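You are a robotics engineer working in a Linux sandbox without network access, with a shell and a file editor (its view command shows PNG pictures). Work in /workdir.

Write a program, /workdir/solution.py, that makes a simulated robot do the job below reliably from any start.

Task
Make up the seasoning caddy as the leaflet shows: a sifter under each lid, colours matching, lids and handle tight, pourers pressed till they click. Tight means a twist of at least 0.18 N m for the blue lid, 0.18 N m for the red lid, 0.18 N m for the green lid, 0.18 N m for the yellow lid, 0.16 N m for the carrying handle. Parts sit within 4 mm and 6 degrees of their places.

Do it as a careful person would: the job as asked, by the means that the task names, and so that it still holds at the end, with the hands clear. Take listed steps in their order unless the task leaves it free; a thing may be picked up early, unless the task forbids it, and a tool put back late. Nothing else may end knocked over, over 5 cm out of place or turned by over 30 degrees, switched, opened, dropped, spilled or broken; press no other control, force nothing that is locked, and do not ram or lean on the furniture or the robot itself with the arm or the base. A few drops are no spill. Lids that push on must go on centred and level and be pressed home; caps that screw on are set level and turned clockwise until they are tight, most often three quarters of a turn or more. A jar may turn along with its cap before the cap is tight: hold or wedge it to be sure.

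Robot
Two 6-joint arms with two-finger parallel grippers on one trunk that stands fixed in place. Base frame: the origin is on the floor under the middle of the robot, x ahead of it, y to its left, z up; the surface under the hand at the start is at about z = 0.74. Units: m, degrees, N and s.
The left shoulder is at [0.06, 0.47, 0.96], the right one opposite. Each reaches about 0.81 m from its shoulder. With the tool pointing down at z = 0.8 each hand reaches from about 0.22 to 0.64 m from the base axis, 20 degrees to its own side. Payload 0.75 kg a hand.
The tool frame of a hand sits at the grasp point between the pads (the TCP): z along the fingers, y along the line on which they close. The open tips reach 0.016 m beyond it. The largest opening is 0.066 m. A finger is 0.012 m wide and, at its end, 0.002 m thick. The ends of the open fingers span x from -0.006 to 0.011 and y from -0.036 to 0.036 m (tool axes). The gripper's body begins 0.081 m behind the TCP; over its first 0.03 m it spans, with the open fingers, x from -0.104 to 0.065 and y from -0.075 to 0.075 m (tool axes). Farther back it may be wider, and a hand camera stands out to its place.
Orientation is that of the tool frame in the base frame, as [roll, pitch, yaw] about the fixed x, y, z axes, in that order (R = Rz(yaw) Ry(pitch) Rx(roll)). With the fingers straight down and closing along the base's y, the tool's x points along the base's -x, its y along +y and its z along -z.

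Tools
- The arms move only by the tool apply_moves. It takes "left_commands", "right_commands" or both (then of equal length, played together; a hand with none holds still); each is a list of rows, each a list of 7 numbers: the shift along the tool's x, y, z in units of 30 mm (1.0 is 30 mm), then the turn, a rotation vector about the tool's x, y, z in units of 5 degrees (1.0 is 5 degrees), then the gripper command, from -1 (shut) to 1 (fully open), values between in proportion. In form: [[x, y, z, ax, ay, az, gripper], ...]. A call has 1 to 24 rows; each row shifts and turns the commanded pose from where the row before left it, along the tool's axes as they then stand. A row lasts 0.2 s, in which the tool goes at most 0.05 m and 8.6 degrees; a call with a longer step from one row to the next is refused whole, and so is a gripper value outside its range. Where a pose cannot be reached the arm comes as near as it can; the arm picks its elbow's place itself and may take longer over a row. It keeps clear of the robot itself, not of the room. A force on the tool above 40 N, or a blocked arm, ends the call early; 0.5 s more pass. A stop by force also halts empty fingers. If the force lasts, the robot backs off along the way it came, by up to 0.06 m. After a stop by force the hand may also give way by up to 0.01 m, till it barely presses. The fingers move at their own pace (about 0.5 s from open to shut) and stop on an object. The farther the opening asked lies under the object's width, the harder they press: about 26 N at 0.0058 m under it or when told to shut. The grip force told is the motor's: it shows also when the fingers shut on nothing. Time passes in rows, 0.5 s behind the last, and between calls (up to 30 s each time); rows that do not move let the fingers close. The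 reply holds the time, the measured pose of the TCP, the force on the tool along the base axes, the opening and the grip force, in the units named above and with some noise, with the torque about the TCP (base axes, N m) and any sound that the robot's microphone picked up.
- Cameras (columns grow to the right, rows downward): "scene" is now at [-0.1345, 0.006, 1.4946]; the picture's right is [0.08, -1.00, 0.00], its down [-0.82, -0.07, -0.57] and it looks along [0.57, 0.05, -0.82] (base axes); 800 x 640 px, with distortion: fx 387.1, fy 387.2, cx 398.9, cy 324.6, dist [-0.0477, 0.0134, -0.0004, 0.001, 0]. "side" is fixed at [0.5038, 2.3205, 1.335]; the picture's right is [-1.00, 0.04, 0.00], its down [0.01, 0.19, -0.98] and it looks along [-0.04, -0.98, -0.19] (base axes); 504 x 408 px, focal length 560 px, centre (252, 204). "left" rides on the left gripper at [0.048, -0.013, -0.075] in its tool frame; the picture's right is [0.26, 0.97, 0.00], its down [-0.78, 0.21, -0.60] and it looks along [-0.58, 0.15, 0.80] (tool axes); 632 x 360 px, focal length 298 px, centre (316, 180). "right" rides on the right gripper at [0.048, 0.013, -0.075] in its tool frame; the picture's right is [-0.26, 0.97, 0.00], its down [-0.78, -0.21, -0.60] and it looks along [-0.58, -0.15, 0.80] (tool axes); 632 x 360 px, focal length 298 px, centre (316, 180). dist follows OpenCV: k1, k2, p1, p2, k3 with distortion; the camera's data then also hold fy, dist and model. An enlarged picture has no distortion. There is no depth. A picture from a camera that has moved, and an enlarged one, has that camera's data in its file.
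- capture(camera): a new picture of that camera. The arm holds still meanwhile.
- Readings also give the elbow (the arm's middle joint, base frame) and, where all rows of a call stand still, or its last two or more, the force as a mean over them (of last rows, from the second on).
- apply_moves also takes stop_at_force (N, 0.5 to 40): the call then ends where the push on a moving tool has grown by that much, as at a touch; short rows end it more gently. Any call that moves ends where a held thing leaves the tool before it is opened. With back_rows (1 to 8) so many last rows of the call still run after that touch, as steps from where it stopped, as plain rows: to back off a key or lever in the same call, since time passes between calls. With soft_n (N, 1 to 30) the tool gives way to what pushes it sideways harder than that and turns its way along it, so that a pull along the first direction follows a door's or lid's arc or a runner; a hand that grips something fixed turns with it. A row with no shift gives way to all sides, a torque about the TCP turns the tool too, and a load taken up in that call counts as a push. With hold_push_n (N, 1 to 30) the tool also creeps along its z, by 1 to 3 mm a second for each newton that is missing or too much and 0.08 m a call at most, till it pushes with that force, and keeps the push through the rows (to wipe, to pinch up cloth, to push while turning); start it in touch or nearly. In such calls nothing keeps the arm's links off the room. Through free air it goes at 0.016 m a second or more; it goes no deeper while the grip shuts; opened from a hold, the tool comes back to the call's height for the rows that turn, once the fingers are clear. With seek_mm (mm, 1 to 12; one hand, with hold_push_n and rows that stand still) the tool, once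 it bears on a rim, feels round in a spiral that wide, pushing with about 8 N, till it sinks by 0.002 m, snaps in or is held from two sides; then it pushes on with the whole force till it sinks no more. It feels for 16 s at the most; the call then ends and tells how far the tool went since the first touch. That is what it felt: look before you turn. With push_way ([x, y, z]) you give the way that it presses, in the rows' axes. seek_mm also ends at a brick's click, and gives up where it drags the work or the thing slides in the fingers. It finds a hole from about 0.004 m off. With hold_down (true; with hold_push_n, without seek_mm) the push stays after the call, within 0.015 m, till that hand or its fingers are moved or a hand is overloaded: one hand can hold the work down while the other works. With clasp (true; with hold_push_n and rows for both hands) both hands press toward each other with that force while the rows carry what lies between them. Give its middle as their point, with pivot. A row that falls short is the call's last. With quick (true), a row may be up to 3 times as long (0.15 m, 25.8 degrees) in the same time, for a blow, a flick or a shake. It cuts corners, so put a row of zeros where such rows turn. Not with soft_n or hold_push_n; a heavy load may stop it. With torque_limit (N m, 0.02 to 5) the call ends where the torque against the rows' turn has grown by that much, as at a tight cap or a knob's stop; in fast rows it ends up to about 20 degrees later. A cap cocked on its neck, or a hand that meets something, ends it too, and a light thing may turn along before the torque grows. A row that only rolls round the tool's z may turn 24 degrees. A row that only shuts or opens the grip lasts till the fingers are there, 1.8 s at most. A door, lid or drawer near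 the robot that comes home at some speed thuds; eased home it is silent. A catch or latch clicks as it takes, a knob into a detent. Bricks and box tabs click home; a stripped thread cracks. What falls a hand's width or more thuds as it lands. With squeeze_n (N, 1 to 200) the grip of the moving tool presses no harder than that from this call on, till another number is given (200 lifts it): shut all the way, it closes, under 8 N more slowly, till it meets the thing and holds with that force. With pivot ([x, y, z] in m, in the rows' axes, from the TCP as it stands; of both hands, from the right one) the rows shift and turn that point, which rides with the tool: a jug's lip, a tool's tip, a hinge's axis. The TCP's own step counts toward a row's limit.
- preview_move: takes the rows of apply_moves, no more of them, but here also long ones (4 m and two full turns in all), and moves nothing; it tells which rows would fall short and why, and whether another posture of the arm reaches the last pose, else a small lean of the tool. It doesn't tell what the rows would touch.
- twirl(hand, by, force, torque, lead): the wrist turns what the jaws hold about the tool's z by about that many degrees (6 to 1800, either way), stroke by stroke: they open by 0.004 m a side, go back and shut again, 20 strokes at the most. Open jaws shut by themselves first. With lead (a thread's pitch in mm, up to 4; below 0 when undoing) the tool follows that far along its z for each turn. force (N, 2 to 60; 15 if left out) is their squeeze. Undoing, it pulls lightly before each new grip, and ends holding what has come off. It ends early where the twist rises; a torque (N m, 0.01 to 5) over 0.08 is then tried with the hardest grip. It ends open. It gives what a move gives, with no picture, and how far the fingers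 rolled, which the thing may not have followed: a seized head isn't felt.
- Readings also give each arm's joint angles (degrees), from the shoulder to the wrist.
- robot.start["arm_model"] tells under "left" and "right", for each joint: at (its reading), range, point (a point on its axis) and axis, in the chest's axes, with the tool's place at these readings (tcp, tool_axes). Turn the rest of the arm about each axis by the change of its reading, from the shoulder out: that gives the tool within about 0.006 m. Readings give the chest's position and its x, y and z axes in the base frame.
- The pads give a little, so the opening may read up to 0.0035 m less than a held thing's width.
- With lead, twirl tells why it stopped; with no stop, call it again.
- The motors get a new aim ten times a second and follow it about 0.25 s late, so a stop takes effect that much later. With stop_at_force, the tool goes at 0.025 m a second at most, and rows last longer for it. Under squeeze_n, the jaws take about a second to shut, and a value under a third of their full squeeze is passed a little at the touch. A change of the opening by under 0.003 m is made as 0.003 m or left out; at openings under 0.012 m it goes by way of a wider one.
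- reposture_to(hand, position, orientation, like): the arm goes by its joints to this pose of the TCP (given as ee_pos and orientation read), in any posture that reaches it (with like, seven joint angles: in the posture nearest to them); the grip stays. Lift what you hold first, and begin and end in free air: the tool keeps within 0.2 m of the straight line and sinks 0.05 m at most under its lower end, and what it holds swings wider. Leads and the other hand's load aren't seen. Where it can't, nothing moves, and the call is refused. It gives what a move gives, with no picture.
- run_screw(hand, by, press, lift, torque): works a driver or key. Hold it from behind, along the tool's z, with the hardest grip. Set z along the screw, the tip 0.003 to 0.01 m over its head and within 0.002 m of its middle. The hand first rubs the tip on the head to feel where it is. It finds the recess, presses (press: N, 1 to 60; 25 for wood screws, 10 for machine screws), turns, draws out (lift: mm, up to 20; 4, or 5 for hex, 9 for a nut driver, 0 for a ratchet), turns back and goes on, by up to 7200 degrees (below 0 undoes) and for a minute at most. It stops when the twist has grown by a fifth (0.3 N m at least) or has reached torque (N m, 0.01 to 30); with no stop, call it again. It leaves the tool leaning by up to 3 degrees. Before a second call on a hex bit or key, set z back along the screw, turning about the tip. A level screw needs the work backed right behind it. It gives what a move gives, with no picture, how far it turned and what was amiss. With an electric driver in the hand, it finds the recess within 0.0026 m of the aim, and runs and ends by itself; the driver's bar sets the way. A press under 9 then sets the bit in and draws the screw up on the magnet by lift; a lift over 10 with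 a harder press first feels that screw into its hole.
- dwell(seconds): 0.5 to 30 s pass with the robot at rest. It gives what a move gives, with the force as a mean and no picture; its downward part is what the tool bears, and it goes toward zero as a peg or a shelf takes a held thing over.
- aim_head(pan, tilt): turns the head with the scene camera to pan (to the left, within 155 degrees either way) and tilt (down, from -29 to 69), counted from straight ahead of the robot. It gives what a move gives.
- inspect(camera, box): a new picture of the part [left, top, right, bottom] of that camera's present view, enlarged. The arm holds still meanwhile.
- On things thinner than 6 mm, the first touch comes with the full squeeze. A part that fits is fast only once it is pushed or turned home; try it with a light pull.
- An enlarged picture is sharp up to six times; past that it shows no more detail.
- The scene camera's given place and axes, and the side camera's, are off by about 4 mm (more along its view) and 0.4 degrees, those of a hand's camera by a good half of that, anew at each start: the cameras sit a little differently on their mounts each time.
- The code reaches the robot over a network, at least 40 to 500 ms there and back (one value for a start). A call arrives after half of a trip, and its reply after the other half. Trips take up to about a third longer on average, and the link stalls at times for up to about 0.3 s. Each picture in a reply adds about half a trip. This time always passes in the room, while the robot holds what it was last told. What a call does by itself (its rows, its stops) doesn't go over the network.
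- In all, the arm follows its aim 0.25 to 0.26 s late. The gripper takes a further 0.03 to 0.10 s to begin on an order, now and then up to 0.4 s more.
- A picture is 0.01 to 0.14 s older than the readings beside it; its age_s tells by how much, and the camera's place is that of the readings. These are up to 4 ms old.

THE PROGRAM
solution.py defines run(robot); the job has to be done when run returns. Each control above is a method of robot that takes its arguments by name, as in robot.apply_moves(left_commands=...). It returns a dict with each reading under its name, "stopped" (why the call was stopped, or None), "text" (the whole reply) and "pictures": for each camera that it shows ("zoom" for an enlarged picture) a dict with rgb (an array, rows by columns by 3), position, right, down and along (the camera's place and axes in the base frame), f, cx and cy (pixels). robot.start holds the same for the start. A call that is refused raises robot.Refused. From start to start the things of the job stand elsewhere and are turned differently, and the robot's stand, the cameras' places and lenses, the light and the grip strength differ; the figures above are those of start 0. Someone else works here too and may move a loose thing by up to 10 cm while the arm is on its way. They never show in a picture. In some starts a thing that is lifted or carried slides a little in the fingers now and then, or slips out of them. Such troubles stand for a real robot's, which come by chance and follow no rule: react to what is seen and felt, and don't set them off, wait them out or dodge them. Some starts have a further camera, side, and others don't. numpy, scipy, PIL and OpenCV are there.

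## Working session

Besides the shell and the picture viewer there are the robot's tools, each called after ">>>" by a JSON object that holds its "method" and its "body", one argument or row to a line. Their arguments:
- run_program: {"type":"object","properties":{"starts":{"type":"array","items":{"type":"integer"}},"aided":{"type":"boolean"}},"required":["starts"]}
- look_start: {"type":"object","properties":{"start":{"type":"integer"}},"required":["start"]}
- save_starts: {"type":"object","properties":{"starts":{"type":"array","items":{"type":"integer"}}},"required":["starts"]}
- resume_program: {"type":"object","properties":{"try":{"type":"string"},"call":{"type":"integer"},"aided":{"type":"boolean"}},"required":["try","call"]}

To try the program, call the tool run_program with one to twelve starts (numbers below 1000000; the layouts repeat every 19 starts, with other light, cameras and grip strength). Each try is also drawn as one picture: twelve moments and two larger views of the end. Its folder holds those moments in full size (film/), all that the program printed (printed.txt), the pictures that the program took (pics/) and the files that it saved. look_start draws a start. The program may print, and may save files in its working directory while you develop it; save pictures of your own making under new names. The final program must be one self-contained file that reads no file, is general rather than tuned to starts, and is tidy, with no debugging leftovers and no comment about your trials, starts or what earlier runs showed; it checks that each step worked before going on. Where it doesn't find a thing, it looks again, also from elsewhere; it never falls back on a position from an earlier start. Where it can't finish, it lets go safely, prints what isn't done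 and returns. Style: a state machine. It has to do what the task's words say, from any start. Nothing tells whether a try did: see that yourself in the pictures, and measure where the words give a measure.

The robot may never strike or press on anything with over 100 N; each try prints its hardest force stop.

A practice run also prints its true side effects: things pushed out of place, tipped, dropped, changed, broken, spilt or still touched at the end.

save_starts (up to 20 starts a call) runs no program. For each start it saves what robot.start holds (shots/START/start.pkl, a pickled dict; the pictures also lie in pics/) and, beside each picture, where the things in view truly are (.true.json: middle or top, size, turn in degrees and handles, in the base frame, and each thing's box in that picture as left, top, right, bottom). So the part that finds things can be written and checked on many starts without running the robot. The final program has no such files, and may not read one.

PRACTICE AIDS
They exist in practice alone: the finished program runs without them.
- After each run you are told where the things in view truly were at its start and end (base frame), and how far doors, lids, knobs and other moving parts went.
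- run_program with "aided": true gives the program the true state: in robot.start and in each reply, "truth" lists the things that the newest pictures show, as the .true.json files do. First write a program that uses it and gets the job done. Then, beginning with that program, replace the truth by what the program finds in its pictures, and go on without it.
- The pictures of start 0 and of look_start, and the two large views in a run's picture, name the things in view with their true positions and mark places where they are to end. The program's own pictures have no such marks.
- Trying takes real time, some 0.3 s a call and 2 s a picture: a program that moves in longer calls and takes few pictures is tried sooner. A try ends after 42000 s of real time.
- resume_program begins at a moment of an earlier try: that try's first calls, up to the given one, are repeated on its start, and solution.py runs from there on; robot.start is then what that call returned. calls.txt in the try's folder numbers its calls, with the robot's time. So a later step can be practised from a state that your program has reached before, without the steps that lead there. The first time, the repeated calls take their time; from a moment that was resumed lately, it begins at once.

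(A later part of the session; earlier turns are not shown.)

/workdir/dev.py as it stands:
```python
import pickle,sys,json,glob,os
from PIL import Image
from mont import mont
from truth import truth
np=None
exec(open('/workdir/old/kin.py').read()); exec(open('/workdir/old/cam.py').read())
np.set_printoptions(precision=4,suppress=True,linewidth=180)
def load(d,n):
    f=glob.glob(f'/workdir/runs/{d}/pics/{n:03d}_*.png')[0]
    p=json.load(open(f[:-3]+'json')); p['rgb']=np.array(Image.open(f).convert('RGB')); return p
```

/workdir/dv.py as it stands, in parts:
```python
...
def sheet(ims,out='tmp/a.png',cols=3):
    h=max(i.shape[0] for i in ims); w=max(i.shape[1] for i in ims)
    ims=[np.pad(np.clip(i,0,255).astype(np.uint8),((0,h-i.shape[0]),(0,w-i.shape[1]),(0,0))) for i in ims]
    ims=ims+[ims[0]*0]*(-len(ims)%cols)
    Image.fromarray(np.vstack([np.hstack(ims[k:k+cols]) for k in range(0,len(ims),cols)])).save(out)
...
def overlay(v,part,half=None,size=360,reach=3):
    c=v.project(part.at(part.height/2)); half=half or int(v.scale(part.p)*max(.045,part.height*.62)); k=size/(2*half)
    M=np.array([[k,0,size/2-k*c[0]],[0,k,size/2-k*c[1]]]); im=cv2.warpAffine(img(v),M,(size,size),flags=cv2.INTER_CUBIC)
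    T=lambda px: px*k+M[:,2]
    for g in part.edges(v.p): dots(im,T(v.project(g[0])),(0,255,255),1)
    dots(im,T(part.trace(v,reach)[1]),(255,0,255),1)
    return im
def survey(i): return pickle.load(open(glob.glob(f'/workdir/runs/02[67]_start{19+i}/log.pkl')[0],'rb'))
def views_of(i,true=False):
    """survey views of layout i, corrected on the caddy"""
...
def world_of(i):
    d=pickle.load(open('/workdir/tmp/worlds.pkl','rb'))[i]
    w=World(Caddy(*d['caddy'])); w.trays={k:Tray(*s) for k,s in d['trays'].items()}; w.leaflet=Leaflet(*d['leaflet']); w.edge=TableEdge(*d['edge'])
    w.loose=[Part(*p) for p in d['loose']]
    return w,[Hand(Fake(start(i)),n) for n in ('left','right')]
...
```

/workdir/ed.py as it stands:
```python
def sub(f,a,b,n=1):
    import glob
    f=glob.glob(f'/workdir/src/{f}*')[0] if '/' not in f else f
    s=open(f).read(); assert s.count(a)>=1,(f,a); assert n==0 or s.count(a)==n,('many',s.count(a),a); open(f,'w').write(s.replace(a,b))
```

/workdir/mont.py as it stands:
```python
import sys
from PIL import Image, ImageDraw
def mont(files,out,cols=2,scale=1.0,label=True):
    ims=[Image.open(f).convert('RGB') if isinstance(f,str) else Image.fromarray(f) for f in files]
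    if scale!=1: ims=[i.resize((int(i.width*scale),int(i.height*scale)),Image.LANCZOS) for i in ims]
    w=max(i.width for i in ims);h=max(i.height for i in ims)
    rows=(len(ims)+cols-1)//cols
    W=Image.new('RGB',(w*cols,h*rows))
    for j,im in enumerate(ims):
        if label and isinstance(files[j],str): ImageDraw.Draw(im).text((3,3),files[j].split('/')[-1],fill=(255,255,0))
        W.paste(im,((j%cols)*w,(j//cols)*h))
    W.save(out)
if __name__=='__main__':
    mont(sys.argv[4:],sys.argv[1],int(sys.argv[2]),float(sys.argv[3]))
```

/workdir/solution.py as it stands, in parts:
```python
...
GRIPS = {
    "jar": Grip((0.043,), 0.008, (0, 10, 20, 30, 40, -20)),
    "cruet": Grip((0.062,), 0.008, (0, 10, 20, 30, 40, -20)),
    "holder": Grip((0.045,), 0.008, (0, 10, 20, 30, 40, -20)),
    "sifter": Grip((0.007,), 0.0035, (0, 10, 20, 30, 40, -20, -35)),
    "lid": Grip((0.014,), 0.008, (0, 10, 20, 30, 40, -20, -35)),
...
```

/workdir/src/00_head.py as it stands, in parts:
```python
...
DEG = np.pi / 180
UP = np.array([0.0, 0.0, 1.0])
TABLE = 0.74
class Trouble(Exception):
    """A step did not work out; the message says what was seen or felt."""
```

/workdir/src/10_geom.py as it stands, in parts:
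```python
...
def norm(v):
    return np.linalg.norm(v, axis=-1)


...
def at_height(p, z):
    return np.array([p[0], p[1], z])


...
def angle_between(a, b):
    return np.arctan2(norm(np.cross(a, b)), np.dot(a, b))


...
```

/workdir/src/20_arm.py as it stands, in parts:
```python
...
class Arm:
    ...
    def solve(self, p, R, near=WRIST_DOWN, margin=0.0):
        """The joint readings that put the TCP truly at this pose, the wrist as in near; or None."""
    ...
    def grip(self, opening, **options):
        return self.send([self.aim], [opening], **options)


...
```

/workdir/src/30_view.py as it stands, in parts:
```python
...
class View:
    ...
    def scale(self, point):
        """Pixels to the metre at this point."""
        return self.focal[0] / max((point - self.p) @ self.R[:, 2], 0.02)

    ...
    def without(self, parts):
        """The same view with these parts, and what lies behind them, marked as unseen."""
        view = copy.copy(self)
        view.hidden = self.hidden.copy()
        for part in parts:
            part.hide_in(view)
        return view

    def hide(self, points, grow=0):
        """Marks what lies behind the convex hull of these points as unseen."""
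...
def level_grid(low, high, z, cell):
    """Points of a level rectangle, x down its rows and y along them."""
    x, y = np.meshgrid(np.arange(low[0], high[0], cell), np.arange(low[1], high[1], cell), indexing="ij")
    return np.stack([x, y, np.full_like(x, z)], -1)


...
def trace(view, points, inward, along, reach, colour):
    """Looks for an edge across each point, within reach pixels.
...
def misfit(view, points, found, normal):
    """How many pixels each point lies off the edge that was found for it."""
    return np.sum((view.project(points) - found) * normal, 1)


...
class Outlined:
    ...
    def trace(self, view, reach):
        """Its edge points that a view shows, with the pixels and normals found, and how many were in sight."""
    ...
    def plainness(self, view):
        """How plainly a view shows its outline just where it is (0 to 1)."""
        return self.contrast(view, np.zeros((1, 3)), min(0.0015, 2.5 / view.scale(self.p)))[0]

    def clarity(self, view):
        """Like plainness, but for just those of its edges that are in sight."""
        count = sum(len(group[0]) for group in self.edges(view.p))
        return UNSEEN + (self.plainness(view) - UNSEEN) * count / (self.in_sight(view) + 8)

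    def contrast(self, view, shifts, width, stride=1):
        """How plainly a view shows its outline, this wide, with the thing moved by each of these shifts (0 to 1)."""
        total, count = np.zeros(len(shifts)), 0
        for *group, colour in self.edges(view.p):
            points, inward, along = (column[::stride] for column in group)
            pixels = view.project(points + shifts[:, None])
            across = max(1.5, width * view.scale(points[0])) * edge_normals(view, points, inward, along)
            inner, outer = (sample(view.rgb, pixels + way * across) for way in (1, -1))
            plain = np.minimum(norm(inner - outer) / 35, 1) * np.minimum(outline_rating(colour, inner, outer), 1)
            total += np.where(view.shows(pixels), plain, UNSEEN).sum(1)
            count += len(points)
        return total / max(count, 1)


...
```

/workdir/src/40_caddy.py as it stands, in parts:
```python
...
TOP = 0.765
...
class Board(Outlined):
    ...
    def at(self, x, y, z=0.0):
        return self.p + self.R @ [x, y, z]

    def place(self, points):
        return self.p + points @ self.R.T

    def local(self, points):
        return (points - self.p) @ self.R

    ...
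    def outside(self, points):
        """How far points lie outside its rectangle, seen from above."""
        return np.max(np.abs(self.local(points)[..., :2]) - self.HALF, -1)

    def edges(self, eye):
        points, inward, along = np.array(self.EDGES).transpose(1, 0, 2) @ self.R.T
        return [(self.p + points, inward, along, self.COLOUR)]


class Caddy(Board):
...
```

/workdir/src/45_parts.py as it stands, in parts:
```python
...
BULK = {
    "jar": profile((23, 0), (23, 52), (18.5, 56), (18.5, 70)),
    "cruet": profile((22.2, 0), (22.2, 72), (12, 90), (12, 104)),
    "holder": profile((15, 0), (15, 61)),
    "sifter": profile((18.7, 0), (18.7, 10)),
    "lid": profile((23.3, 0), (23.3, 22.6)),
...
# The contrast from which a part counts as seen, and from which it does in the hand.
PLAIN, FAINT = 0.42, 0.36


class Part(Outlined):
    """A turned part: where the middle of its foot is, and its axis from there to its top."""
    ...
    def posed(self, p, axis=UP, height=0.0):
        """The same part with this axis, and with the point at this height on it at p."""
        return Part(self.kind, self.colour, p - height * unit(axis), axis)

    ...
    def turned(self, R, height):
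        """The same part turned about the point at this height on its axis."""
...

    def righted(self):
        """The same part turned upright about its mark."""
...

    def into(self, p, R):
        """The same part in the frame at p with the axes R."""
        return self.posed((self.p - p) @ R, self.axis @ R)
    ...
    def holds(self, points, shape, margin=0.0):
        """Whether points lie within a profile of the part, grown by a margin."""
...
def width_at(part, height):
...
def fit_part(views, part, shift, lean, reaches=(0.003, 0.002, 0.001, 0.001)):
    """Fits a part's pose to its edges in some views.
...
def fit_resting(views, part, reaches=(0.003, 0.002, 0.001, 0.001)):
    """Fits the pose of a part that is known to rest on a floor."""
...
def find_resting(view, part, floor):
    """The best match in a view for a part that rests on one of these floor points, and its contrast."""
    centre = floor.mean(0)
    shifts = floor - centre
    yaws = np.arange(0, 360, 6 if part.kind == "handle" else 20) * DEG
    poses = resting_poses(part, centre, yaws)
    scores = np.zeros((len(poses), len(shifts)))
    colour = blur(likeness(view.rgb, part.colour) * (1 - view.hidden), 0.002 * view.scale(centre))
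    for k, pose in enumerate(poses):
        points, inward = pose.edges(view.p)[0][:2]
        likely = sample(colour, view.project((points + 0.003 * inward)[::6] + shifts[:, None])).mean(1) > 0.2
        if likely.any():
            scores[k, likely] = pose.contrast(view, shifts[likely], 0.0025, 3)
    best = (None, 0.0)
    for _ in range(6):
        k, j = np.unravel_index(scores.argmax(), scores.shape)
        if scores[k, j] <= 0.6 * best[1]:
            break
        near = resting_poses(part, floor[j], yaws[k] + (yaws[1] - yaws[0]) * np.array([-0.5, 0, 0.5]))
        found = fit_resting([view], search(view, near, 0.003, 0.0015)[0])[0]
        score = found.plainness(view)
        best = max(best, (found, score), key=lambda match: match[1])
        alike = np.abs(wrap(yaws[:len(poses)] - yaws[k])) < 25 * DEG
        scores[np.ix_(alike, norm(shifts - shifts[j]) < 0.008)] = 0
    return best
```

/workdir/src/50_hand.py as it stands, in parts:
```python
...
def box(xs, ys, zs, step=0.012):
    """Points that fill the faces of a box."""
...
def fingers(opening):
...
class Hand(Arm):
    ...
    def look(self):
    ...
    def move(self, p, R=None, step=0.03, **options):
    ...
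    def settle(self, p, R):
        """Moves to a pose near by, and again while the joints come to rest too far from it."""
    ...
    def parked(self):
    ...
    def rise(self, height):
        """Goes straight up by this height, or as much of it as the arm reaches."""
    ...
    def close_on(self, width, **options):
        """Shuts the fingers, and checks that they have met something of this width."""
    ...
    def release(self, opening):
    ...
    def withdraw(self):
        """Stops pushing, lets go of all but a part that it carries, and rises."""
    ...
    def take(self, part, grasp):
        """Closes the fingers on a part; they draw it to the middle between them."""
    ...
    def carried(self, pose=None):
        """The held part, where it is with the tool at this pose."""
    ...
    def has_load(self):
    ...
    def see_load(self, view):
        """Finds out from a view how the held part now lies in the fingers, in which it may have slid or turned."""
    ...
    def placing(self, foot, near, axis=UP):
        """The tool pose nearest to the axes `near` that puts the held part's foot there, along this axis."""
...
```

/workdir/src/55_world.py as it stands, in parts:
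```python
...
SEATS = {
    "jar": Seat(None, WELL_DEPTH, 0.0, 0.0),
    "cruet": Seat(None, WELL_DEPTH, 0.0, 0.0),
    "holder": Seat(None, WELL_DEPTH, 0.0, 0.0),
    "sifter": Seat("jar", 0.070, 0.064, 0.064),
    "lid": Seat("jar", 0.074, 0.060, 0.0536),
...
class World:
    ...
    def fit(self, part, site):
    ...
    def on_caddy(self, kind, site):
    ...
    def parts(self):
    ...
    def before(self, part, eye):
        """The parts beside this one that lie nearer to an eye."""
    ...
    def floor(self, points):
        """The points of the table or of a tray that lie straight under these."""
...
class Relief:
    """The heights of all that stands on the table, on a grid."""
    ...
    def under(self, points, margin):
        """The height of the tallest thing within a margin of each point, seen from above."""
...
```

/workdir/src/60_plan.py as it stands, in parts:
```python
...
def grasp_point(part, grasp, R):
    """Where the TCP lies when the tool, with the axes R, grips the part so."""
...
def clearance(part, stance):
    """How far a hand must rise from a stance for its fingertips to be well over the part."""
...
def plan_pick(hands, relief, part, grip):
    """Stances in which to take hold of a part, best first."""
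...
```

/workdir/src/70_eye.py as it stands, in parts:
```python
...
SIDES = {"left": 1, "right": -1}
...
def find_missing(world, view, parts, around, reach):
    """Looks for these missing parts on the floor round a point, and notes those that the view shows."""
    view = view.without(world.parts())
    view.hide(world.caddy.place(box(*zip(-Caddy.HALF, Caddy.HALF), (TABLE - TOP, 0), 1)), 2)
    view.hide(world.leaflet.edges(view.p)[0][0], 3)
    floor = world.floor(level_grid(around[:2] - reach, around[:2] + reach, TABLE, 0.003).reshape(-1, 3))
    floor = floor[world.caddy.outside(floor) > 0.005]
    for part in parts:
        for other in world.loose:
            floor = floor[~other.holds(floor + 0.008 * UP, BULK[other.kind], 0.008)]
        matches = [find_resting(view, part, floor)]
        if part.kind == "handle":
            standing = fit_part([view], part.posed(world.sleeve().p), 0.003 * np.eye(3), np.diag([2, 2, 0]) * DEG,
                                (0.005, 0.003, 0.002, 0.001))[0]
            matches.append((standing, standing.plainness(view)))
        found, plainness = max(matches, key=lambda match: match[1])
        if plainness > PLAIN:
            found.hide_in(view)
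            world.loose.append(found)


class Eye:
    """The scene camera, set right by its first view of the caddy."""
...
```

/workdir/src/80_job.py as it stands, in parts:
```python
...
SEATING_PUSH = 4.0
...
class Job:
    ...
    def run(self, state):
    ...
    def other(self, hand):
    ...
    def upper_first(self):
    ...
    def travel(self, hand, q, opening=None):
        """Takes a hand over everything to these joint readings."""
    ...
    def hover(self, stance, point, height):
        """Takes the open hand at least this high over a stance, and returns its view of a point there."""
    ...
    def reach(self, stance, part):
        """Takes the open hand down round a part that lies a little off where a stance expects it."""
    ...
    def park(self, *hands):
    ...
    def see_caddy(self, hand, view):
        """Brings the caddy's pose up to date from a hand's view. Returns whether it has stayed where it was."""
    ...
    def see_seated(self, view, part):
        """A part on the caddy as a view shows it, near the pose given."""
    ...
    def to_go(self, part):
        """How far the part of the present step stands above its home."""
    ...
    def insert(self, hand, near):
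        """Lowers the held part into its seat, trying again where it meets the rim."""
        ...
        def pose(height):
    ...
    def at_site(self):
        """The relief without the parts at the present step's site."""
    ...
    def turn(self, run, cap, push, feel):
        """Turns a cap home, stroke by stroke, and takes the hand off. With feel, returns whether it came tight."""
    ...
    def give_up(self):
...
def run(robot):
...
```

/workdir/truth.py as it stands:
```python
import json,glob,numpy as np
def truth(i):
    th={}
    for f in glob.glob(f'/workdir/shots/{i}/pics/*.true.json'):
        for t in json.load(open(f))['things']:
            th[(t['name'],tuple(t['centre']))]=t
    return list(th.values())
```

```bash
cd /workdir && python3 - <<'E'
from ed import sub
sub('80','''    def see_seated(self, view, part):
        """A part on the caddy as a view shows it, near the pose given."""
        view = view.without(self.world.before(part, view.p))
        found = fit_part([view], part, np.diag([0.0015, 0.0015, 0.003]), np.diag([1, 1, 0]) * DEG,
                         (0.005, 0.003, 0.002, 0.001, 0.001))[0]
        if found.plainness(view) < PLAIN:
            raise Trouble(f"the {part} is not seen on its seat")
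        return found

    def sight_top(self, stance):
        """Hovers over a stance, and returns the part of the present step upright where the camera sees it."""
        part, site = self.steps[0]
        top = self.world.on_caddy(part.kind, site)
        view = self.hover(stance, top.mark, clearance(top, stance))
        if not self.see_caddy(stance.hand, view):
            raise Trouble("the caddy has moved")
        top = self.see_seated(view, self.world.on_caddy(part.kind, site)).righted()
        self.world.fit(top, site)
        return top
''','''    def see_seated(self, stance):
        """Hovers over a stance, and returns the part of the present step as the camera sees it on its seat; or None."""
        part, site = self.steps[0]
        top, seat = self.world.on_caddy(part.kind, site), SEATS[part.kind]
        view = self.hover(stance, top.mark, clearance(top, stance))
        if not self.see_caddy(stance.hand, view):
            raise Trouble("the caddy has moved")
        view = view.without(self.world.before(top, view.p))
        fits = [fit_part([view], self.world.seat(part, site, height), np.diag([0.0015, 0.0015, 0.003]),
                         np.diag([1, 1, 0]) * DEG, (0.004, 0.003, 0.002, 0.001, 0.001))[0]
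                for height in np.arange(seat.home, seat.rest + 0.007, 0.003)]
        found = max(fits, key=lambda fit: fit.plainness(view) - 5 * abs(fit.p[2] - top.p[2]))
        return found if found.plainness(view) > PLAIN else None

    def sight_top(self, stance):
        """Hovers over a stance, and returns the part of the present step upright where the camera sees it."""
        top = self.see_seated(stance)
        if top is None:
            raise Trouble("it is not seen on its seat")
        self.world.fit(top.righted(), self.steps[0][1])
        return top.righted()
''')
sub('80','''            return self.fasten if (part.kind, site) in self.world.fitted else self.fetch''','''            return self.check if (part.kind, site) in self.world.fitted else self.fetch''')
sub('80','''        self.hand = self.source = None
''','''        self.source = self.stance = None
''')
sub('80','''        self.hand = hand = stance.hand
        found = refind''','''        hand = stance.hand
        found = refind''')
sub('80','''        self.reach(stance, found)
        hand.take(found, stance.grasp)
''','''        self.reach(stance, found)
        p = grasp_point(found, stance.grasp, stance.R)
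        if hand.pose()[0][2] > p[2] + 0.002:
            # A fingertip stands on a tray's rim, and comes off it as the fingers draw in.
            hand.grip(width_at(part, stance.grasp.height) + 0.002)
            hand.settle(p, stance.R)
        hand.take(found, stance.grasp)
''')
sub('80','''        """Brings the held part over its seat, sets it in, and looks whether it sits there."""
        hand, (part, site) = self.hand, self.steps[0]
        seat = SEATS[part.kind]
        for _ in range(3):''','''        """Brings the held part over its seat, sets it in, and lets go."""
        hand, (part, site) = self.source[0].hand, self.steps[0]
        for _ in range(4):''')
sub('80','''            p, R = hand.placing(self.world.seat(part, site, seat.entry + 0.016).p, stance.R)
            self.travel(hand, hand.solve(p, R, stance.q))
            view = hand.look()
            hand.see_load(view)
            if self.see_caddy(hand, view):
                break
        else:
            raise Trouble("the caddy keeps moving")
        self.insert(hand, stance.R)
        seated = hand.carried()
        hand.release(stance.opening)
        self.world.fit(seated, site)
        hand.rise(clearance(seated, stance))
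        view = self.hover(stance, seated.mark, clearance(seated, stance))
        del self.world.fitted[part.kind, site]
        self.see_caddy(hand, view.without([seated]))
        target = self.target()
        found = self.see_seated(view, target)
        if norm((found.p - target.p)[:2]) > 0.003 or found.p[2] > target.p[2] + 0.003 or found.axis[2] < np.cos(5 * DEG):
            self.world.loose.append(found)
            raise Trouble("it does not sit in its seat")
        self.world.fit(part.posed(at_height((found.mark + seated.mark) / 2, target.p[2])), site)
        return self.fasten
''','''            p, R = hand.placing(self.world.seat(part, site, SEATS[part.kind].entry + 0.016).p, stance.R)
            self.travel(hand, hand.solve(p, R, stance.q))
            view = hand.look()
            steady = hand.see_load(view)
            if self.see_caddy(hand, view) and steady:
                break
        else:
            raise Trouble("things keep moving")
        self.insert(hand, stance.R)
        seated = hand.carried()
        hand.release(stance.opening)
        self.world.fit(part.posed(at_height(seated.mark, self.target().p[2])), site)
        hand.rise(clearance(seated, stance))
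        self.stance = stance
        return self.check
''')
sub('80','''            return hand.carried().p[2] < self.target().p[2] + 0.0025
''','''            return hand.carried().p[2] < self.target().p[2] + 0.4 * (seat.entry - seat.rest)
''')
sub('80','''    # -- states: fastening a part

    def fasten(self):
        kind = self.steps[0][0].kind
        return {"lid": self.screw, "handle": self.screw, "pourer": self.press}.get(kind, self.step_done)

''','''    def check(self):
        """Looks whether the part sits in its seat, if need be from several sides."""
        part, site = self.steps[0]
        found = None
        for stance in itertools.islice(self.viewing_stances(), 3):
            self.park(self.other(stance.hand))
            found, target = self.see_seated(stance) or found, self.target()
            if found and norm((found.p - target.p)[:2]) < 0.003 and found.p[2] < target.p[2] + 0.003 \\
                    and found.axis[2] > np.cos(5 * DEG):
                middle = (found.mark + self.world.on_caddy(part.kind, site).mark) / 2
                self.world.fit(part.posed(at_height(middle, min(found.p[2], target.p[2]))), site)
                return {"lid": self.screw, "handle": self.screw, "pourer": self.press}.get(part.kind, self.step_done)
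        del self.world.fitted[part.kind, site]
        self.world.loose += [found] if found else []
        raise Trouble("it does not sit in its seat")

    def viewing_stances(self):
        """The stance in which the part was set in, if the hand is still there; then others, each unlike those before."""
        part, site = self.steps[0]
        used = [self.stance] if self.stance and not self.stance.hand.parked() else []
        yield from used
        for stance in plan_pick(self.hands, self.at_site(), self.world.on_caddy(part.kind, site), GRIPS[part.kind]):
            if not any(alike(stance.R, other.R) for other in used):
                used.append(stance)
                yield stance

    # -- states: fastening a part

''')
sub('60','''    cost += 3 * sum(np.trace(R @ axes.T) > 1 + 2 * np.cos(30 * DEG) for axes in hand.mishaps)''','''    cost += 3 * sum(alike(R, axes) for axes in hand.mishaps)''')
sub('10','''def hand_axes(''','''def alike(a, b):
    """Whether two sets of axes are less than 30 degrees apart."""
    return np.trace(a @ b.T) > 1 + 2 * np.cos(30 * DEG)


def hand_axes(''')
sub('50','''        """Finds out from a view how the held part now lies in the fingers, in which it may have slid or turned."""''','''        """Finds out from a view how the held part now lies in the fingers. False if it has slid or turned in them."""''')
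sub('50','''        self.held = part.into(p, R)

''','''        self.held = part.into(p, R)
        return norm(part.at(height) - last.at(height)) < 0.004 and angle_between(part.axis, last.axis) < 4 * DEG

''')
sub('80','''        self.reach(hold, jar.posed(at_height(self.sight_top(hold).p, jar.p[2])))
        holder.close_on(width_at(jar, hold.grasp.height))
        tight = self.turn(run, self.sight_top(run[0]), 0.0, feel=True)
        lid = self.sight_top(run[0])
        self.park(turner)
        holder.release(hold.opening)
        holder.rise(clearance(lid, hold))
        if not tight or self.to_go(lid) > 0.004:
''','''        self.reach(hold, jar.posed(at_height(self.sight_top(hold).p, jar.p[2])))
        holder.close_on(width_at(jar, hold.grasp.height))
        holding = holder.q
        tight = self.turn(run, self.sight_top(run[0]), SEATING_PUSH, feel=True)
        self.park(turner)
        holder.run([holding], free=False)
        holder.release(hold.opening)
        holder.rise(clearance(lid, hold))
        if not tight or self.to_go(self.sight_top(hold)) > 0.0025:
''')
sub('80','''np.arange(0, max(self.to_go(cap), 0) + 0.0015, sinking):''','''np.arange(0, max(self.to_go(cap), 0) + (0.0015 if feel else 0.0005), sinking):''')
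sub('80','''            if part.kind == "lid" and self.to_go(cap) < 0.0018:''','''            if part.kind == "lid" and self.to_go(cap) < 0.002:''')
E
grep -n "self.hand\b" src/80_job.py; grep -h "seated.*lid\|seated handle" runs/044*/dev.log | grep TRUE | awk '{print $NF}' | sort | uniq -c
```

```text
     53 0/0
     12 0/1
      2 1/0
      1 1/1
      1 2/1
      1 2/2
      1 3/2
      1 3/3
```

```bash
cd /workdir && python3 - <<'E'
from ed import sub
sub('80','''        for hand in self.upper_first() if self.world else []:
            if not hand.parked():
''','''        for hand in self.upper_first() if self.world else []:
            if hand.held and not hand.has_load():
                if norm((hand.carried().p - self.target().p)[:2]) < 0.02:
                    # It may have dropped into its seat, which is checked next.
                    self.world.fit(self.target(), self.steps[0][1])
                hand.held = None
            if not hand.parked():
''')
sub('50','''        if self.held and not self.has_load():
            self.held = None
''','')
sub('80','''    def give_up(self):
        print(''','''    def give_up(self):
        """Lowers whatever a hand still holds onto what lies under it, lets go, and tells what is left."""
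        for hand in self.hands:
            with contextlib.suppress(Trouble, self.robot.Refused):
                if hand.held:
                    points = hand.points(hand.q, hand.width)
                    hand.move(hand.pose()[0] - np.min(points[:, 2] - Relief(self.world).under(points, 0.002)) * UP, step=0.012)
                    hand.held = None
                if not hand.parked():
                    hand.withdraw()
        print(''')
sub('00','import copy\n','import contextlib\nimport copy\n')
E
grep -l "worlds.pkl" t*.py; cat t7.py | head -40
```

```text
t6.py
from dv import *
ims=[]; out={}
for i in range(19):
    w,hands=world_of(i); t0=time.time(); c0=w.caddy; full=[]
    print(i,'caddy',c0.state[:2].round(3),round(c0.yaw/DEG),'cost %.1f'%work_cost(w,*c0.state),end=' | ')
    for rnd in range(5):
        path=plan_slide(w)
        if path is None: break
        hand,pinch,n=plan_pinch(w,hands,path)
        print(len(path),hand and hand.name,pinch and (pinch[0][0],pinch[1],round(pinch[2]/DEG)),n,end=' | ')
        if not hand: break
        full+=path[:n]; w.caddy=path[n-1]
    print('->',w.caddy.state[:2].round(3),round(w.caddy.yaw/DEG),'cost %.1f'%work_cost(w,*w.caddy.state),'edge %.3f'%w.edge.p[0])
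    out[i]=w.caddy.state; w.caddy=c0; ims.append(cv2.resize(plot(w,full),None,fx=.7,fy=.7,interpolation=cv2.INTER_AREA))
sheet(ims,cols=4); pickle.dump(out,open('tmp/slid.pkl','wb'))
```

```bash
cd /workdir && cat t6.py
```

```text
# builds World objects for all layouts from the survey data -> tmp/worlds.pkl
from dv import *
def turned(kind,x,y,degs): return [kind(x,y,d*DEG) for d in degs]
out={}
for i in range(19):
    vs,cad,T,sh=views_of(i); y=cad.p[1]; w=World(cad)
    for k,s in (('left',1),('right',-1)):
        tr,c=search(vs[k],turned(Tray,.48,y+s*.31,range(-8,9,2)),.09,.005,2); w.trays[k]=fit_board(vs[k],tr)[0]
    gy=sum(t.p[1] for t in w.trays.values())/2; fx=min(t.p[0] for t in w.trays.values())-.14
    lf,c=search(vs['scene'],turned(Leaflet,.68,gy,range(-12,13,2)),(.12,.15),.007); w.leaflet=lf=fit_board(vs['scene'],lf,(.008,.005))[0]
    w.edge=search(vs['scene'],turned(TableEdge,fx-.08,gy,np.arange(-3,3.1,.5)),(.05,0),.003)[0]
    for k in ('left','right'):
        v=vs[k]; tr=w.trays[k]; fl=w.floor(level_grid(tr.p[:2]-.25,tr.p[:2]+.25,TABLE,.003).reshape(-1,3)); fl=fl[cad.outside(fl)>.005]
        v.hide(cad.place(box((-.15,.15),(-.075,.075),(-.025,0),1)),2); v.hide(lf.edges(v.p)[0][0],3)
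        for p,site in ASSEMBLY:
            if (p.kind in('jar','cruet','pourer','holder'))!=(k=='left'): continue
            f,sc=find_resting(v,p,fl)
            if p.kind=='handle':
                g=fit_part([v],p.posed(w.sleeve().p),np.diag([.003,.003,.003]),np.diag([2,2,0])*DEG,(.005,.003,.002,.001))[0]; s2=g.contrast(v,np.zeros((1,3)),.0015)[0]
                print(i,'handle %.2f %.2f'%(sc,s2),f.p,f.axis,(g.p-w.sleeve().p)*1e3 if s2>sc else '', 'trays',[t.p[0].round(3) for t in w.trays.values()])
                if s2>sc: f=g
            f.hide_in(v); fl=fl[~f.holds(fl+.008*UP,BULK[f.kind],.008)]; w.loose.append(f)
    out[i]=dict(caddy=cad.state,trays={k:t.state for k,t in w.trays.items()},leaflet=lf.state,edge=w.edge.state,loose=[(p.kind,p.colour,p.p,p.axis) for p in w.loose])
pickle.dump(out,open('tmp/worlds.pkl','wb'))
```

```bash
cd /workdir && cat > t30.py <<'E'
from dv import *
for i in eval(sys.argv[1]):
    vs,cad,T,sh=views_of(i); w,hs=world_of(i); old=w.loose; w.loose=[]; e=Eye(None); t0=time.time()
    e.beside=lambda y: vs['left' if y>cad.p[1] else 'right']; e.middle=lambda y: vs['middle']
    e.survey(w,SIDES); s=''; low={}
    for p in w.loose:
        o=min([o for o in old if (o.kind,o.colour)==(p.kind,p.colour)],key=lambda o:norm(o.middle-p.middle))
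        d=norm(o.middle-p.middle)*1e3; a=angle_between(o.axis,p.axis)/DEG
        v=vs['left' if p.p[1]>cad.p[1] else 'right']; pl=p.plainness(v.without(w.before(p,v.p))); low[p.kind]=min(low.get(p.kind,1),pl)
        if d>2 or a>6: s+=' %s %.0fmm %.0fdeg %.2f;'%(p,d,a,pl)
    t1=time.time()-t0
    # false matches: with everything hidden, look for each kind again
    fp={}
    for k in ('left','right','middle'):
        v=vs[k].without(w.loose); v.hide(cad.place(box(*zip(-Caddy.HALF, Caddy.HALF), (TABLE - TOP, 0), 1)), 2); v.hide(w.leaflet.edges(v.p)[0][0],3)
        c=w.trays[k].p if k!='middle' else np.array([.47,cad.p[1]]); fl=w.floor(level_grid(c[:2]-.25,c[:2]+.25,TABLE,.003).reshape(-1,3)); fl=fl[cad.outside(fl)>.005]
        for o in w.loose: fl=fl[~o.holds(fl+.008*UP,BULK[o.kind],.008)]
        for p in [Part('sifter','white'),Part('holder','steel'),Part('pourer','black'),Part('cruet','black'),Part('handle','wood'),Part('lid','green')]:
            fp[p.kind]=max(fp.get(p.kind,0),find_resting(v,p,fl)[1])
    print(i,'missing',[str(m) for m in w.missing],s,'| low',' '.join('%s %.2f'%(k[:2],x) for k,x in low.items()),'| false',' '.join('%s %.2f'%(k[:2],x) for k,x in fp.items()),'%.0fs'%t1,flush=True)
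E
(timeout 570 python3 t30.py "range(0,19,2)" > tmp/o1 2>&1 & timeout 570 python3 t30.py "range(1,19,2)" > tmp/o2 2>&1; wait; cat tmp/o1 tmp/o2)
```

```text
0 missing []  handle 4mm 4deg 0.73; | low ja 0.75 cr 0.73 po 0.89 ho 0.85 si 0.87 li 0.75 ha 0.73 | false si 0.57 ho 0.50 po 0.51 cr 0.39 ha 0.00 li 0.00 8s
2 missing []  | low ja 0.83 cr 0.72 po 0.86 ho 0.79 si 0.90 li 0.79 ha 0.77 | false si 0.62 ho 0.57 po 0.55 cr 0.37 ha 0.00 li 0.00 8s
4 missing []  handle 3mm 1deg 0.91; | low ja 0.67 cr 0.71 po 0.93 ho 0.79 si 0.85 li 0.76 ha 0.91 | false si 0.60 ho 0.51 po 0.52 cr 0.44 ha 0.00 li 0.00 8s
6 missing []  black pourer 13mm 153deg 0.73; | low ja 0.75 cr 0.66 po 0.73 ho 0.86 si 0.91 li 0.79 ha 0.65 | false si 0.59 ho 0.50 po 0.57 cr 0.41 ha 0.64 li 0.00 8s
8 missing []  black pourer 0mm 6deg 0.81; | low ja 0.80 cr 0.82 po 0.81 ho 0.76 si 0.88 li 0.73 ha 0.92 | false si 0.62 ho 0.56 po 0.52 cr 0.39 ha 0.00 li 0.00 8s
10 missing []  | low ja 0.79 cr 0.82 po 0.86 ho 0.84 si 0.85 li 0.76 ha 0.87 | false si 0.58 ho 0.53 po 0.53 cr 0.35 ha 0.00 li 0.00 7s
12 missing []  handle 2mm 1deg 0.91; | low ja 0.75 cr 0.81 po 0.80 ho 0.72 si 0.87 li 0.72 ha 0.91 | false si 0.55 ho 0.54 po 0.51 cr 0.34 ha 0.66 li 0.00 8s
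14 missing []  | low ja 0.76 cr 0.66 po 0.67 ho 0.82 si 0.90 li 0.75 ha 0.87 | false si 0.53 ho 0.48 po 0.54 cr 0.40 ha 0.67 li 0.00 8s
16 missing []  | low ja 0.81 cr 0.81 po 0.86 ho 0.75 si 0.87 li 0.79 ha 0.72 | false si 0.61 ho 0.50 po 0.55 cr 0.39 ha 0.66 li 0.00 8s
18 missing []  | low ja 0.80 cr 0.82 po 0.82 ho 0.88 si 0.84 li 0.73 ha 0.80 | false si 0.61 ho 0.51 po 0.51 cr 0.33 ha 0.00 li 0.00 8s
1 missing []  handle 2mm 1deg 0.72; | low ja 0.82 cr 0.81 po 0.82 ho 0.84 si 0.89 li 0.79 ha 0.72 | false si 0.65 ho 0.60 po 0.51 cr 0.36 ha 0.00 li 0.00 7s
3 missing []  handle 2mm 0deg 0.80; | low ja 0.59 cr 0.69 po 0.79 ho 0.87 si 0.77 li 0.77 ha 0.80 | false si 0.66 ho 0.52 po 0.52 cr 0.35 ha 0.00 li 0.00 8s
5 missing []  | low ja 0.78 cr 0.70 po 0.93 ho 0.78 si 0.89 li 0.79 ha 0.58 | false si 0.63 ho 0.55 po 0.54 cr 0.37 ha 0.00 li 0.00 8s
7 missing []  handle 2mm 0deg 0.80; | low ja 0.79 cr 0.78 po 0.91 ho 0.73 si 0.86 li 0.79 ha 0.80 | false si 0.60 ho 0.48 po 0.52 cr 0.42 ha 0.00 li 0.00 7s
9 missing []  | low ja 0.67 cr 0.82 po 0.91 ho 0.85 si 0.90 li 0.78 ha 0.80 | false si 0.60 ho 0.52 po 0.58 cr 0.38 ha 0.35 li 0.00 8s
11 missing []  handle 4mm 3deg 0.89; | low ja 0.77 cr 0.81 po 0.91 ho 0.82 si 0.91 li 0.78 ha 0.89 | false si 0.62 ho 0.59 po 0.57 cr 0.38 ha 0.00 li 0.00 7s
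13 missing []  handle 2mm 1deg 0.75; | low ja 0.77 cr 0.77 po 0.78 ho 0.88 si 0.85 li 0.78 ha 0.75 | false si 0.64 ho 0.54 po 0.50 cr 0.36 ha 0.00 li 0.00 8s
15 missing []  | low ja 0.65 cr 0.78 po 0.51 ho 0.90 si 0.86 li 0.78 ha 0.76 | false si 0.59 ho 0.50 po 0.54 cr 0.40 ha 0.68 li 0.00 9s
17 missing []  | low ja 0.77 cr 0.81 po 0.77 ho 0.82 si 0.86 li 0.78 ha 0.89 | false si 0.61 ho 0.52 po 0.48 cr 0.42 ha 0.00 li 0.00 8s
```

```bash
cd /workdir && cat > t31.py <<'E'
from dv import *
ims=[]
def sh_(v,p): return fit_resting([v],p,(0.001,))[1]
for i in eval(sys.argv[1]):
    vs,cad,T,sh=views_of(i); w,hs=world_of(i); old=w.loose; w.loose=[]; e=Eye(None); t0=time.time()
    e.beside=lambda y: vs['left' if y>cad.p[1] else 'right']; e.middle=lambda y: vs['middle']
    e.survey(w,SIDES); row=[]
    def add(v,p,tag):
        im=overlay(v,p,size=200,reach=2); cv2.putText(im,'%d %s %.2f %.2f'%(i,tag,p.plainness(v),sh_(v,p)),(2,12),0,.45,(255,255,0),1); row.append(im)
    for p in w.loose:
        if p.kind=='pourer': add(vs['left'].without(w.before(p,vs['left'].p)),p,'T')
    for p in [Part('sifter','white'),Part('holder','steel'),Part('pourer','black'),Part('cruet','black'),Part('handle','wood')]:
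        best=(0,None,None)
        for k in ('left','right','middle'):
            v=vs[k].without(w.loose); v.hide(cad.place(box(*zip(-Caddy.HALF, Caddy.HALF), (TABLE - TOP, 0), 1)), 2); v.hide(w.leaflet.edges(v.p)[0][0],3)
            c=w.trays[k].p if k!='middle' else np.array([.47,cad.p[1]]); fl=w.floor(level_grid(c[:2]-.25,c[:2]+.25,TABLE,.003).reshape(-1,3)); fl=fl[cad.outside(fl)>.005]
            for o in w.loose: fl=fl[~o.holds(fl+.008*UP,BULK[o.kind],.008)]
            f,sc=find_resting(v,p,fl)
            if sc>best[0]: best=(sc,f,v)
        if best[1]: add(best[2],best[1],'F'+p.kind[:2])
        else: row.append(row[-1]*0)
    ims+=row
sheet(ims,cols=7)
E
python3 t31.py "[6,15,3,14]"
```

```text
(no output)
```

View /workdir/tmp/a.png

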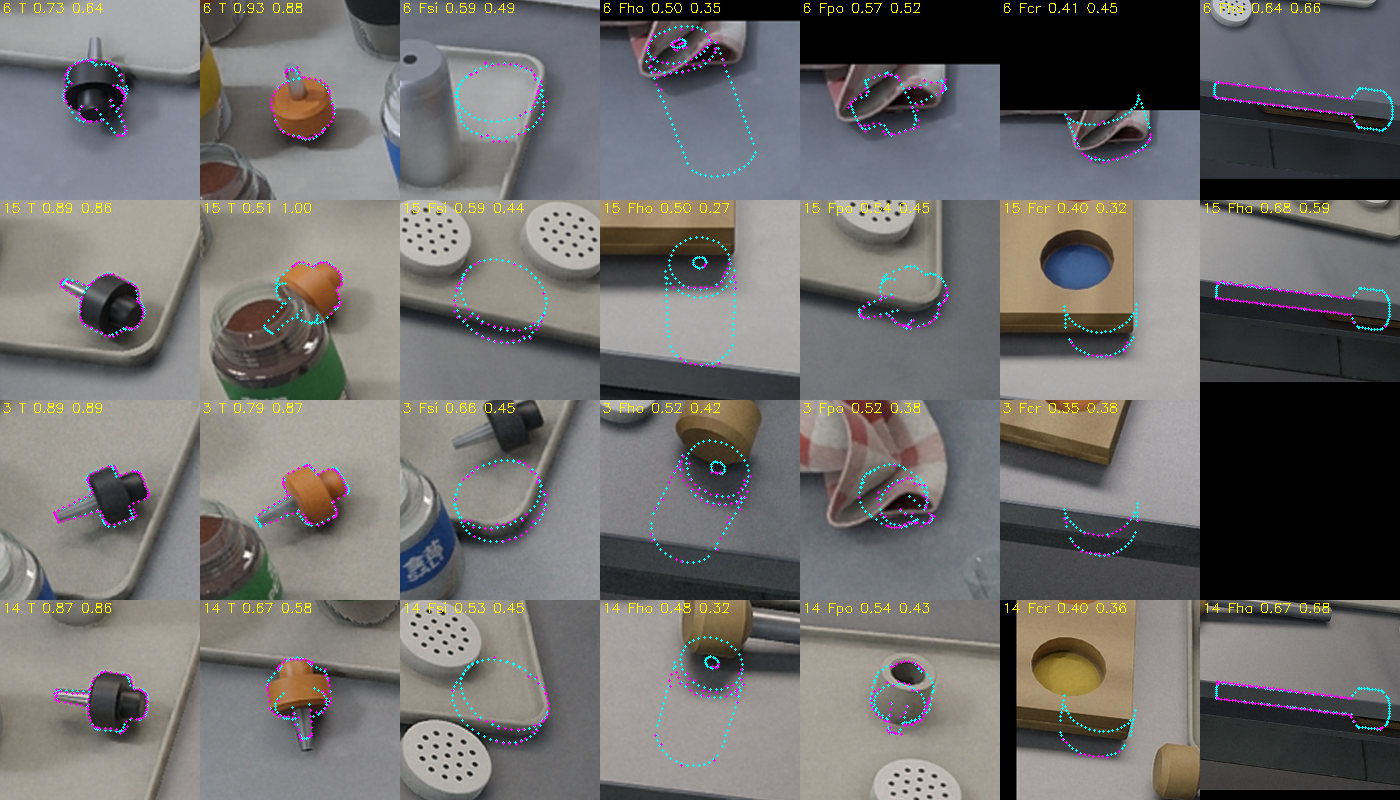

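```bash
cd /workdir && python3 - <<'E'
from ed import sub
sub('30','''    def contrast(self, view, shifts, width, stride=1):''','''    def match(self, view):
        """How surely a view shows it just here (0 to 1): by its clarity, and by the share of edges found in place."""
        slack = max(1.2, 0.0007 * view.scale(self.p))
        points, found, normal, seen = self.trace(view, slack + 1)
        return (self.clarity(view) + np.sum(np.abs(misfit(view, points, found, normal)) < slack) / (seen + 8)) / 2

    def contrast(self, view, shifts, width, stride=1):''')
sub('45','''        score = found.plainness(view)
''','''        score = found.match(view)
''')
sub('45','''    """The best match in a view for a part that rests on one of these floor points, and its contrast."""''','''    """The best match in a view for a part that rests on one of these floor points, and how sure it is."""''')
sub('45','''    for _ in range(6):
        k, j = np.unravel_index(scores.argmax(), scores.shape)
        if scores[k, j] <= 0.6 * best[1]:''','''    for _ in range(10):
        k, j = np.unravel_index(scores.argmax(), scores.shape)
        if scores[k, j] <= 0.55 * best[1]:''')
sub('70','''    view = view.without(world.parts())
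    view.hide(world.caddy.place(box(*zip(-Caddy.HALF, Caddy.HALF), (TABLE - TOP, 0), 1)), 2)
    view.hide(world.leaflet.edges(view.p)[0][0], 3)
    floor = world.floor(level_grid(around[:2] - reach, around[:2] + reach, TABLE, 0.003).reshape(-1, 3))
    floor = floor[world.caddy.outside(floor) > 0.005]
''','''    view = view.without(world.parts())
    view.hide(world.caddy.place(box(*zip(-Caddy.HALF, Caddy.HALF), (TABLE - TOP, 0), 1)), 2)
    view.hide(world.leaflet.edges(view.p)[0][0], 3)
    view.hide(world.edge.place(box((-0.3, 0), (-1, 1), (0, 0), 0.1)), 2)
    floor = world.floor(level_grid(around[:2] - reach, around[:2] + reach, TABLE, 0.003).reshape(-1, 3))
    floor = floor[(world.caddy.outside(floor) > 0.005) & (world.edge.local(floor)[:, 0] > -0.01)]
''')
sub('70','''            matches.append((standing, standing.plainness(view)))
        found, plainness = max(matches, key=lambda match: match[1])
        if plainness > PLAIN:''','''            matches.append((standing, standing.match(view)))
        found, sureness = max(matches, key=lambda match: match[1])
        if sureness > SURE:''')
sub('45','''PLAIN, FAINT = 0.42, 0.36
''','''PLAIN, FAINT = 0.42, 0.36
SURE = 0.58
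''')
E
sed -i 's/pl=p.plainness(v/pl=p.match(v/; s/v.hide(w.leaflet.edges(v.p)\[0\]\[0\],3)/v.hide(w.leaflet.edges(v.p)[0][0],3); v.hide(w.edge.place(box((-0.3, 0), (-1, 1), (0, 0), 0.1)), 2)/' t30.py t31.py
(timeout 570 python3 t30.py "range(0,19,2)" > tmp/o1 2>&1 & timeout 570 python3 t30.py "range(1,19,2)" > tmp/o2 2>&1; wait; cat tmp/o1 tmp/o2)
```

```text
0 missing []  | low ja 0.71 cr 0.71 po 0.82 ho 0.80 si 0.83 li 0.81 ha 0.80 | false si 0.70 ho 0.58 po 0.56 cr 0.50 ha 0.00 li 0.00 11s
2 missing []  | low ja 0.74 cr 0.70 po 0.80 ho 0.78 si 0.87 li 0.83 ha 0.78 | false si 0.62 ho 0.61 po 0.53 cr 0.27 ha 0.00 li 0.00 11s
4 missing []  handle 3mm 1deg 0.89; | low ja 0.67 cr 0.69 po 0.82 ho 0.80 si 0.80 li 0.81 ha 0.89 | false si 0.62 ho 0.58 po 0.65 cr 0.58 ha 0.00 li 0.00 11s
6 missing []  | low ja 0.72 cr 0.70 po 0.73 ho 0.78 si 0.87 li 0.80 ha 0.76 | false si 0.61 ho 0.54 po 0.50 cr 0.40 ha 0.00 li 0.00 11s
8 missing []  black pourer 0mm 6deg 0.77; | low ja 0.74 cr 0.74 po 0.76 ho 0.78 si 0.84 li 0.77 ha 0.87 | false si 0.67 ho 0.59 po 0.55 cr 0.46 ha 0.00 li 0.00 12s
10 missing []  | low ja 0.75 cr 0.73 po 0.79 ho 0.80 si 0.87 li 0.80 ha 0.74 | false si 0.64 ho 0.56 po 0.58 cr 0.45 ha 0.00 li 0.00 11s
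12 missing []  handle 2mm 1deg 0.81; | low ja 0.72 cr 0.71 po 0.77 ho 0.71 si 0.85 li 0.74 ha 0.81 | false si 0.62 ho 0.46 po 0.64 cr 0.30 ha 0.00 li 0.00 11s
14 missing ['orange pourer']  | low ja 0.72 cr 0.74 po 0.78 ho 0.79 si 0.87 li 0.80 ha 0.88 | false si 0.56 ho 0.47 po 0.52 cr 0.48 ha 0.45 li 0.00 12s
16 missing []  | low ja 0.74 cr 0.74 po 0.80 ho 0.76 si 0.86 li 0.82 ha 0.83 | false si 0.67 ho 0.49 po 0.58 cr 0.46 ha 0.00 li 0.00 11s
18 missing []  | low ja 0.73 cr 0.73 po 0.74 ho 0.82 si 0.85 li 0.82 ha 0.82 | false si 0.58 ho 0.59 po 0.60 cr 0.50 ha 0.00 li 0.00 11s
1 missing []  handle 2mm 1deg 0.77; | low ja 0.73 cr 0.71 po 0.77 ho 0.75 si 0.86 li 0.80 ha 0.77 | false si 0.64 ho 0.52 po 0.49 cr 0.27 ha 0.00 li 0.00 11s
3 missing []  handle 2mm 0deg 0.82; | low ja 0.63 cr 0.74 po 0.78 ho 0.84 si 0.79 li 0.81 ha 0.82 | false si 0.53 ho 0.52 po 0.61 cr 0.45 ha 0.00 li 0.00 12s
5 missing []  | low ja 0.73 cr 0.72 po 0.81 ho 0.77 si 0.86 li 0.81 ha 0.61 | false si 0.69 ho 0.58 po 0.57 cr 0.47 ha 0.00 li 0.00 10s
7 missing []  handle 2mm 2deg 0.74; | low ja 0.74 cr 0.73 po 0.80 ho 0.73 si 0.86 li 0.83 ha 0.74 | false si 0.73 ho 0.57 po 0.64 cr 0.58 ha 0.00 li 0.00 11s
9 missing []  | low ja 0.71 cr 0.74 po 0.80 ho 0.81 si 0.84 li 0.81 ha 0.78 | false si 0.68 ho 0.54 po 0.65 cr 0.46 ha 0.00 li 0.00 12s
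11 missing []  handle 4mm 3deg 0.85; | low ja 0.75 cr 0.72 po 0.79 ho 0.78 si 0.88 li 0.81 ha 0.85 | false si 0.63 ho 0.56 po 0.54 cr 0.37 ha 0.00 li 0.00 12s
13 missing []  handle 2mm 1deg 0.77; | low ja 0.74 cr 0.73 po 0.72 ho 0.83 si 0.84 li 0.80 ha 0.77 | false si 0.61 ho 0.59 po 0.47 cr 0.26 ha 0.00 li 0.00 11s
15 missing []  | low ja 0.66 cr 0.72 po 0.76 ho 0.85 si 0.84 li 0.79 ha 0.71 | false si 0.57 ho 0.57 po 0.51 cr 0.43 ha 0.00 li 0.00 11s
17 missing []  | low ja 0.70 cr 0.69 po 0.72 ho 0.83 si 0.81 li 0.82 ha 0.73 | false si 0.66 ho 0.53 po 0.53 cr 0.49 ha 0.00 li 0.00 11s
```

```bash
cd /workdir && python3 - <<'E'
from ed import sub
sub('30','''        """How surely a view shows it just here (0 to 1): by its clarity, and by the share of edges found in place."""''','''        """How surely a view shows it just here (0 to 1): by its plainness, and by the share of edges found in place."""''')
sub('30','''        return (self.clarity(view) + np.sum(''','''        return (self.plainness(view) + np.sum(''')
E
cat > t32.py <<'E'
from dv import *
ims=[]
for i,kind,col in ((14,'pourer','orange'),(6,'pourer','black'),(5,'handle','wood'),(3,'jar',None)):
    vs,cad,T,sh=views_of(i); w,hs=world_of(i)
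    ps=[p for p in w.loose if p.kind==kind and col in(None,p.colour)]; v0=vs['left' if ps[0].p[1]>cad.p[1] else 'right']
    p=min(ps,key=lambda p:p.match(v0.without(w.before(p,v0.p)))); v=v0.without(w.before(p,v0.p)); f=fit_resting([v],p)[0]
    print(i,p,p.p,p.axis,f.p,f.axis,p.match(v),f.match(v),f.plainness(v),[(t['name'],t['centre'],t['tilt']) for t in T if kind in t['name']][:2]); ims.append(overlay(v,f,size=400,reach=2))
sheet(ims,cols=4)
E
python3 t32.py
```

```text
14 orange pourer [0.39   0.4023 0.7538] [-0.8955 -0.4426 -0.0461] [0.3899 0.402  0.7546] [-0.8986 -0.4303 -0.086 ] 0.649006622335129 0.7017988567597673 0.7440232454344283 []
6 black pourer [0.3751 0.3076 0.7524] [0.9597 0.2793 0.0318] [0.3752 0.3077 0.7518] [0.9596 0.2734 0.0661] 0.7624666989791757 0.7505824826532845 0.740601585024879 []
5 handle [ 0.3523 -0.2712  0.7544] [-0.9767  0.2144  0.0031] [ 0.3513 -0.2705  0.7561] [-0.9778  0.2086 -0.0214] 0.5618500528729484 0.6189200936202173 0.5793036018745809 []
3 red jar [0.4192 0.5882 0.744 ] [0. 0. 1.] [0.4191 0.5882 0.744 ] [0. 0. 1.] 0.6478477545791037 0.6457976178814002 0.5946255387931034 [('salt jar', [0.325, 0.402, 0.775], 0), ('chilli jar', [0.411, 0.59, 0.779], 0)]
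```

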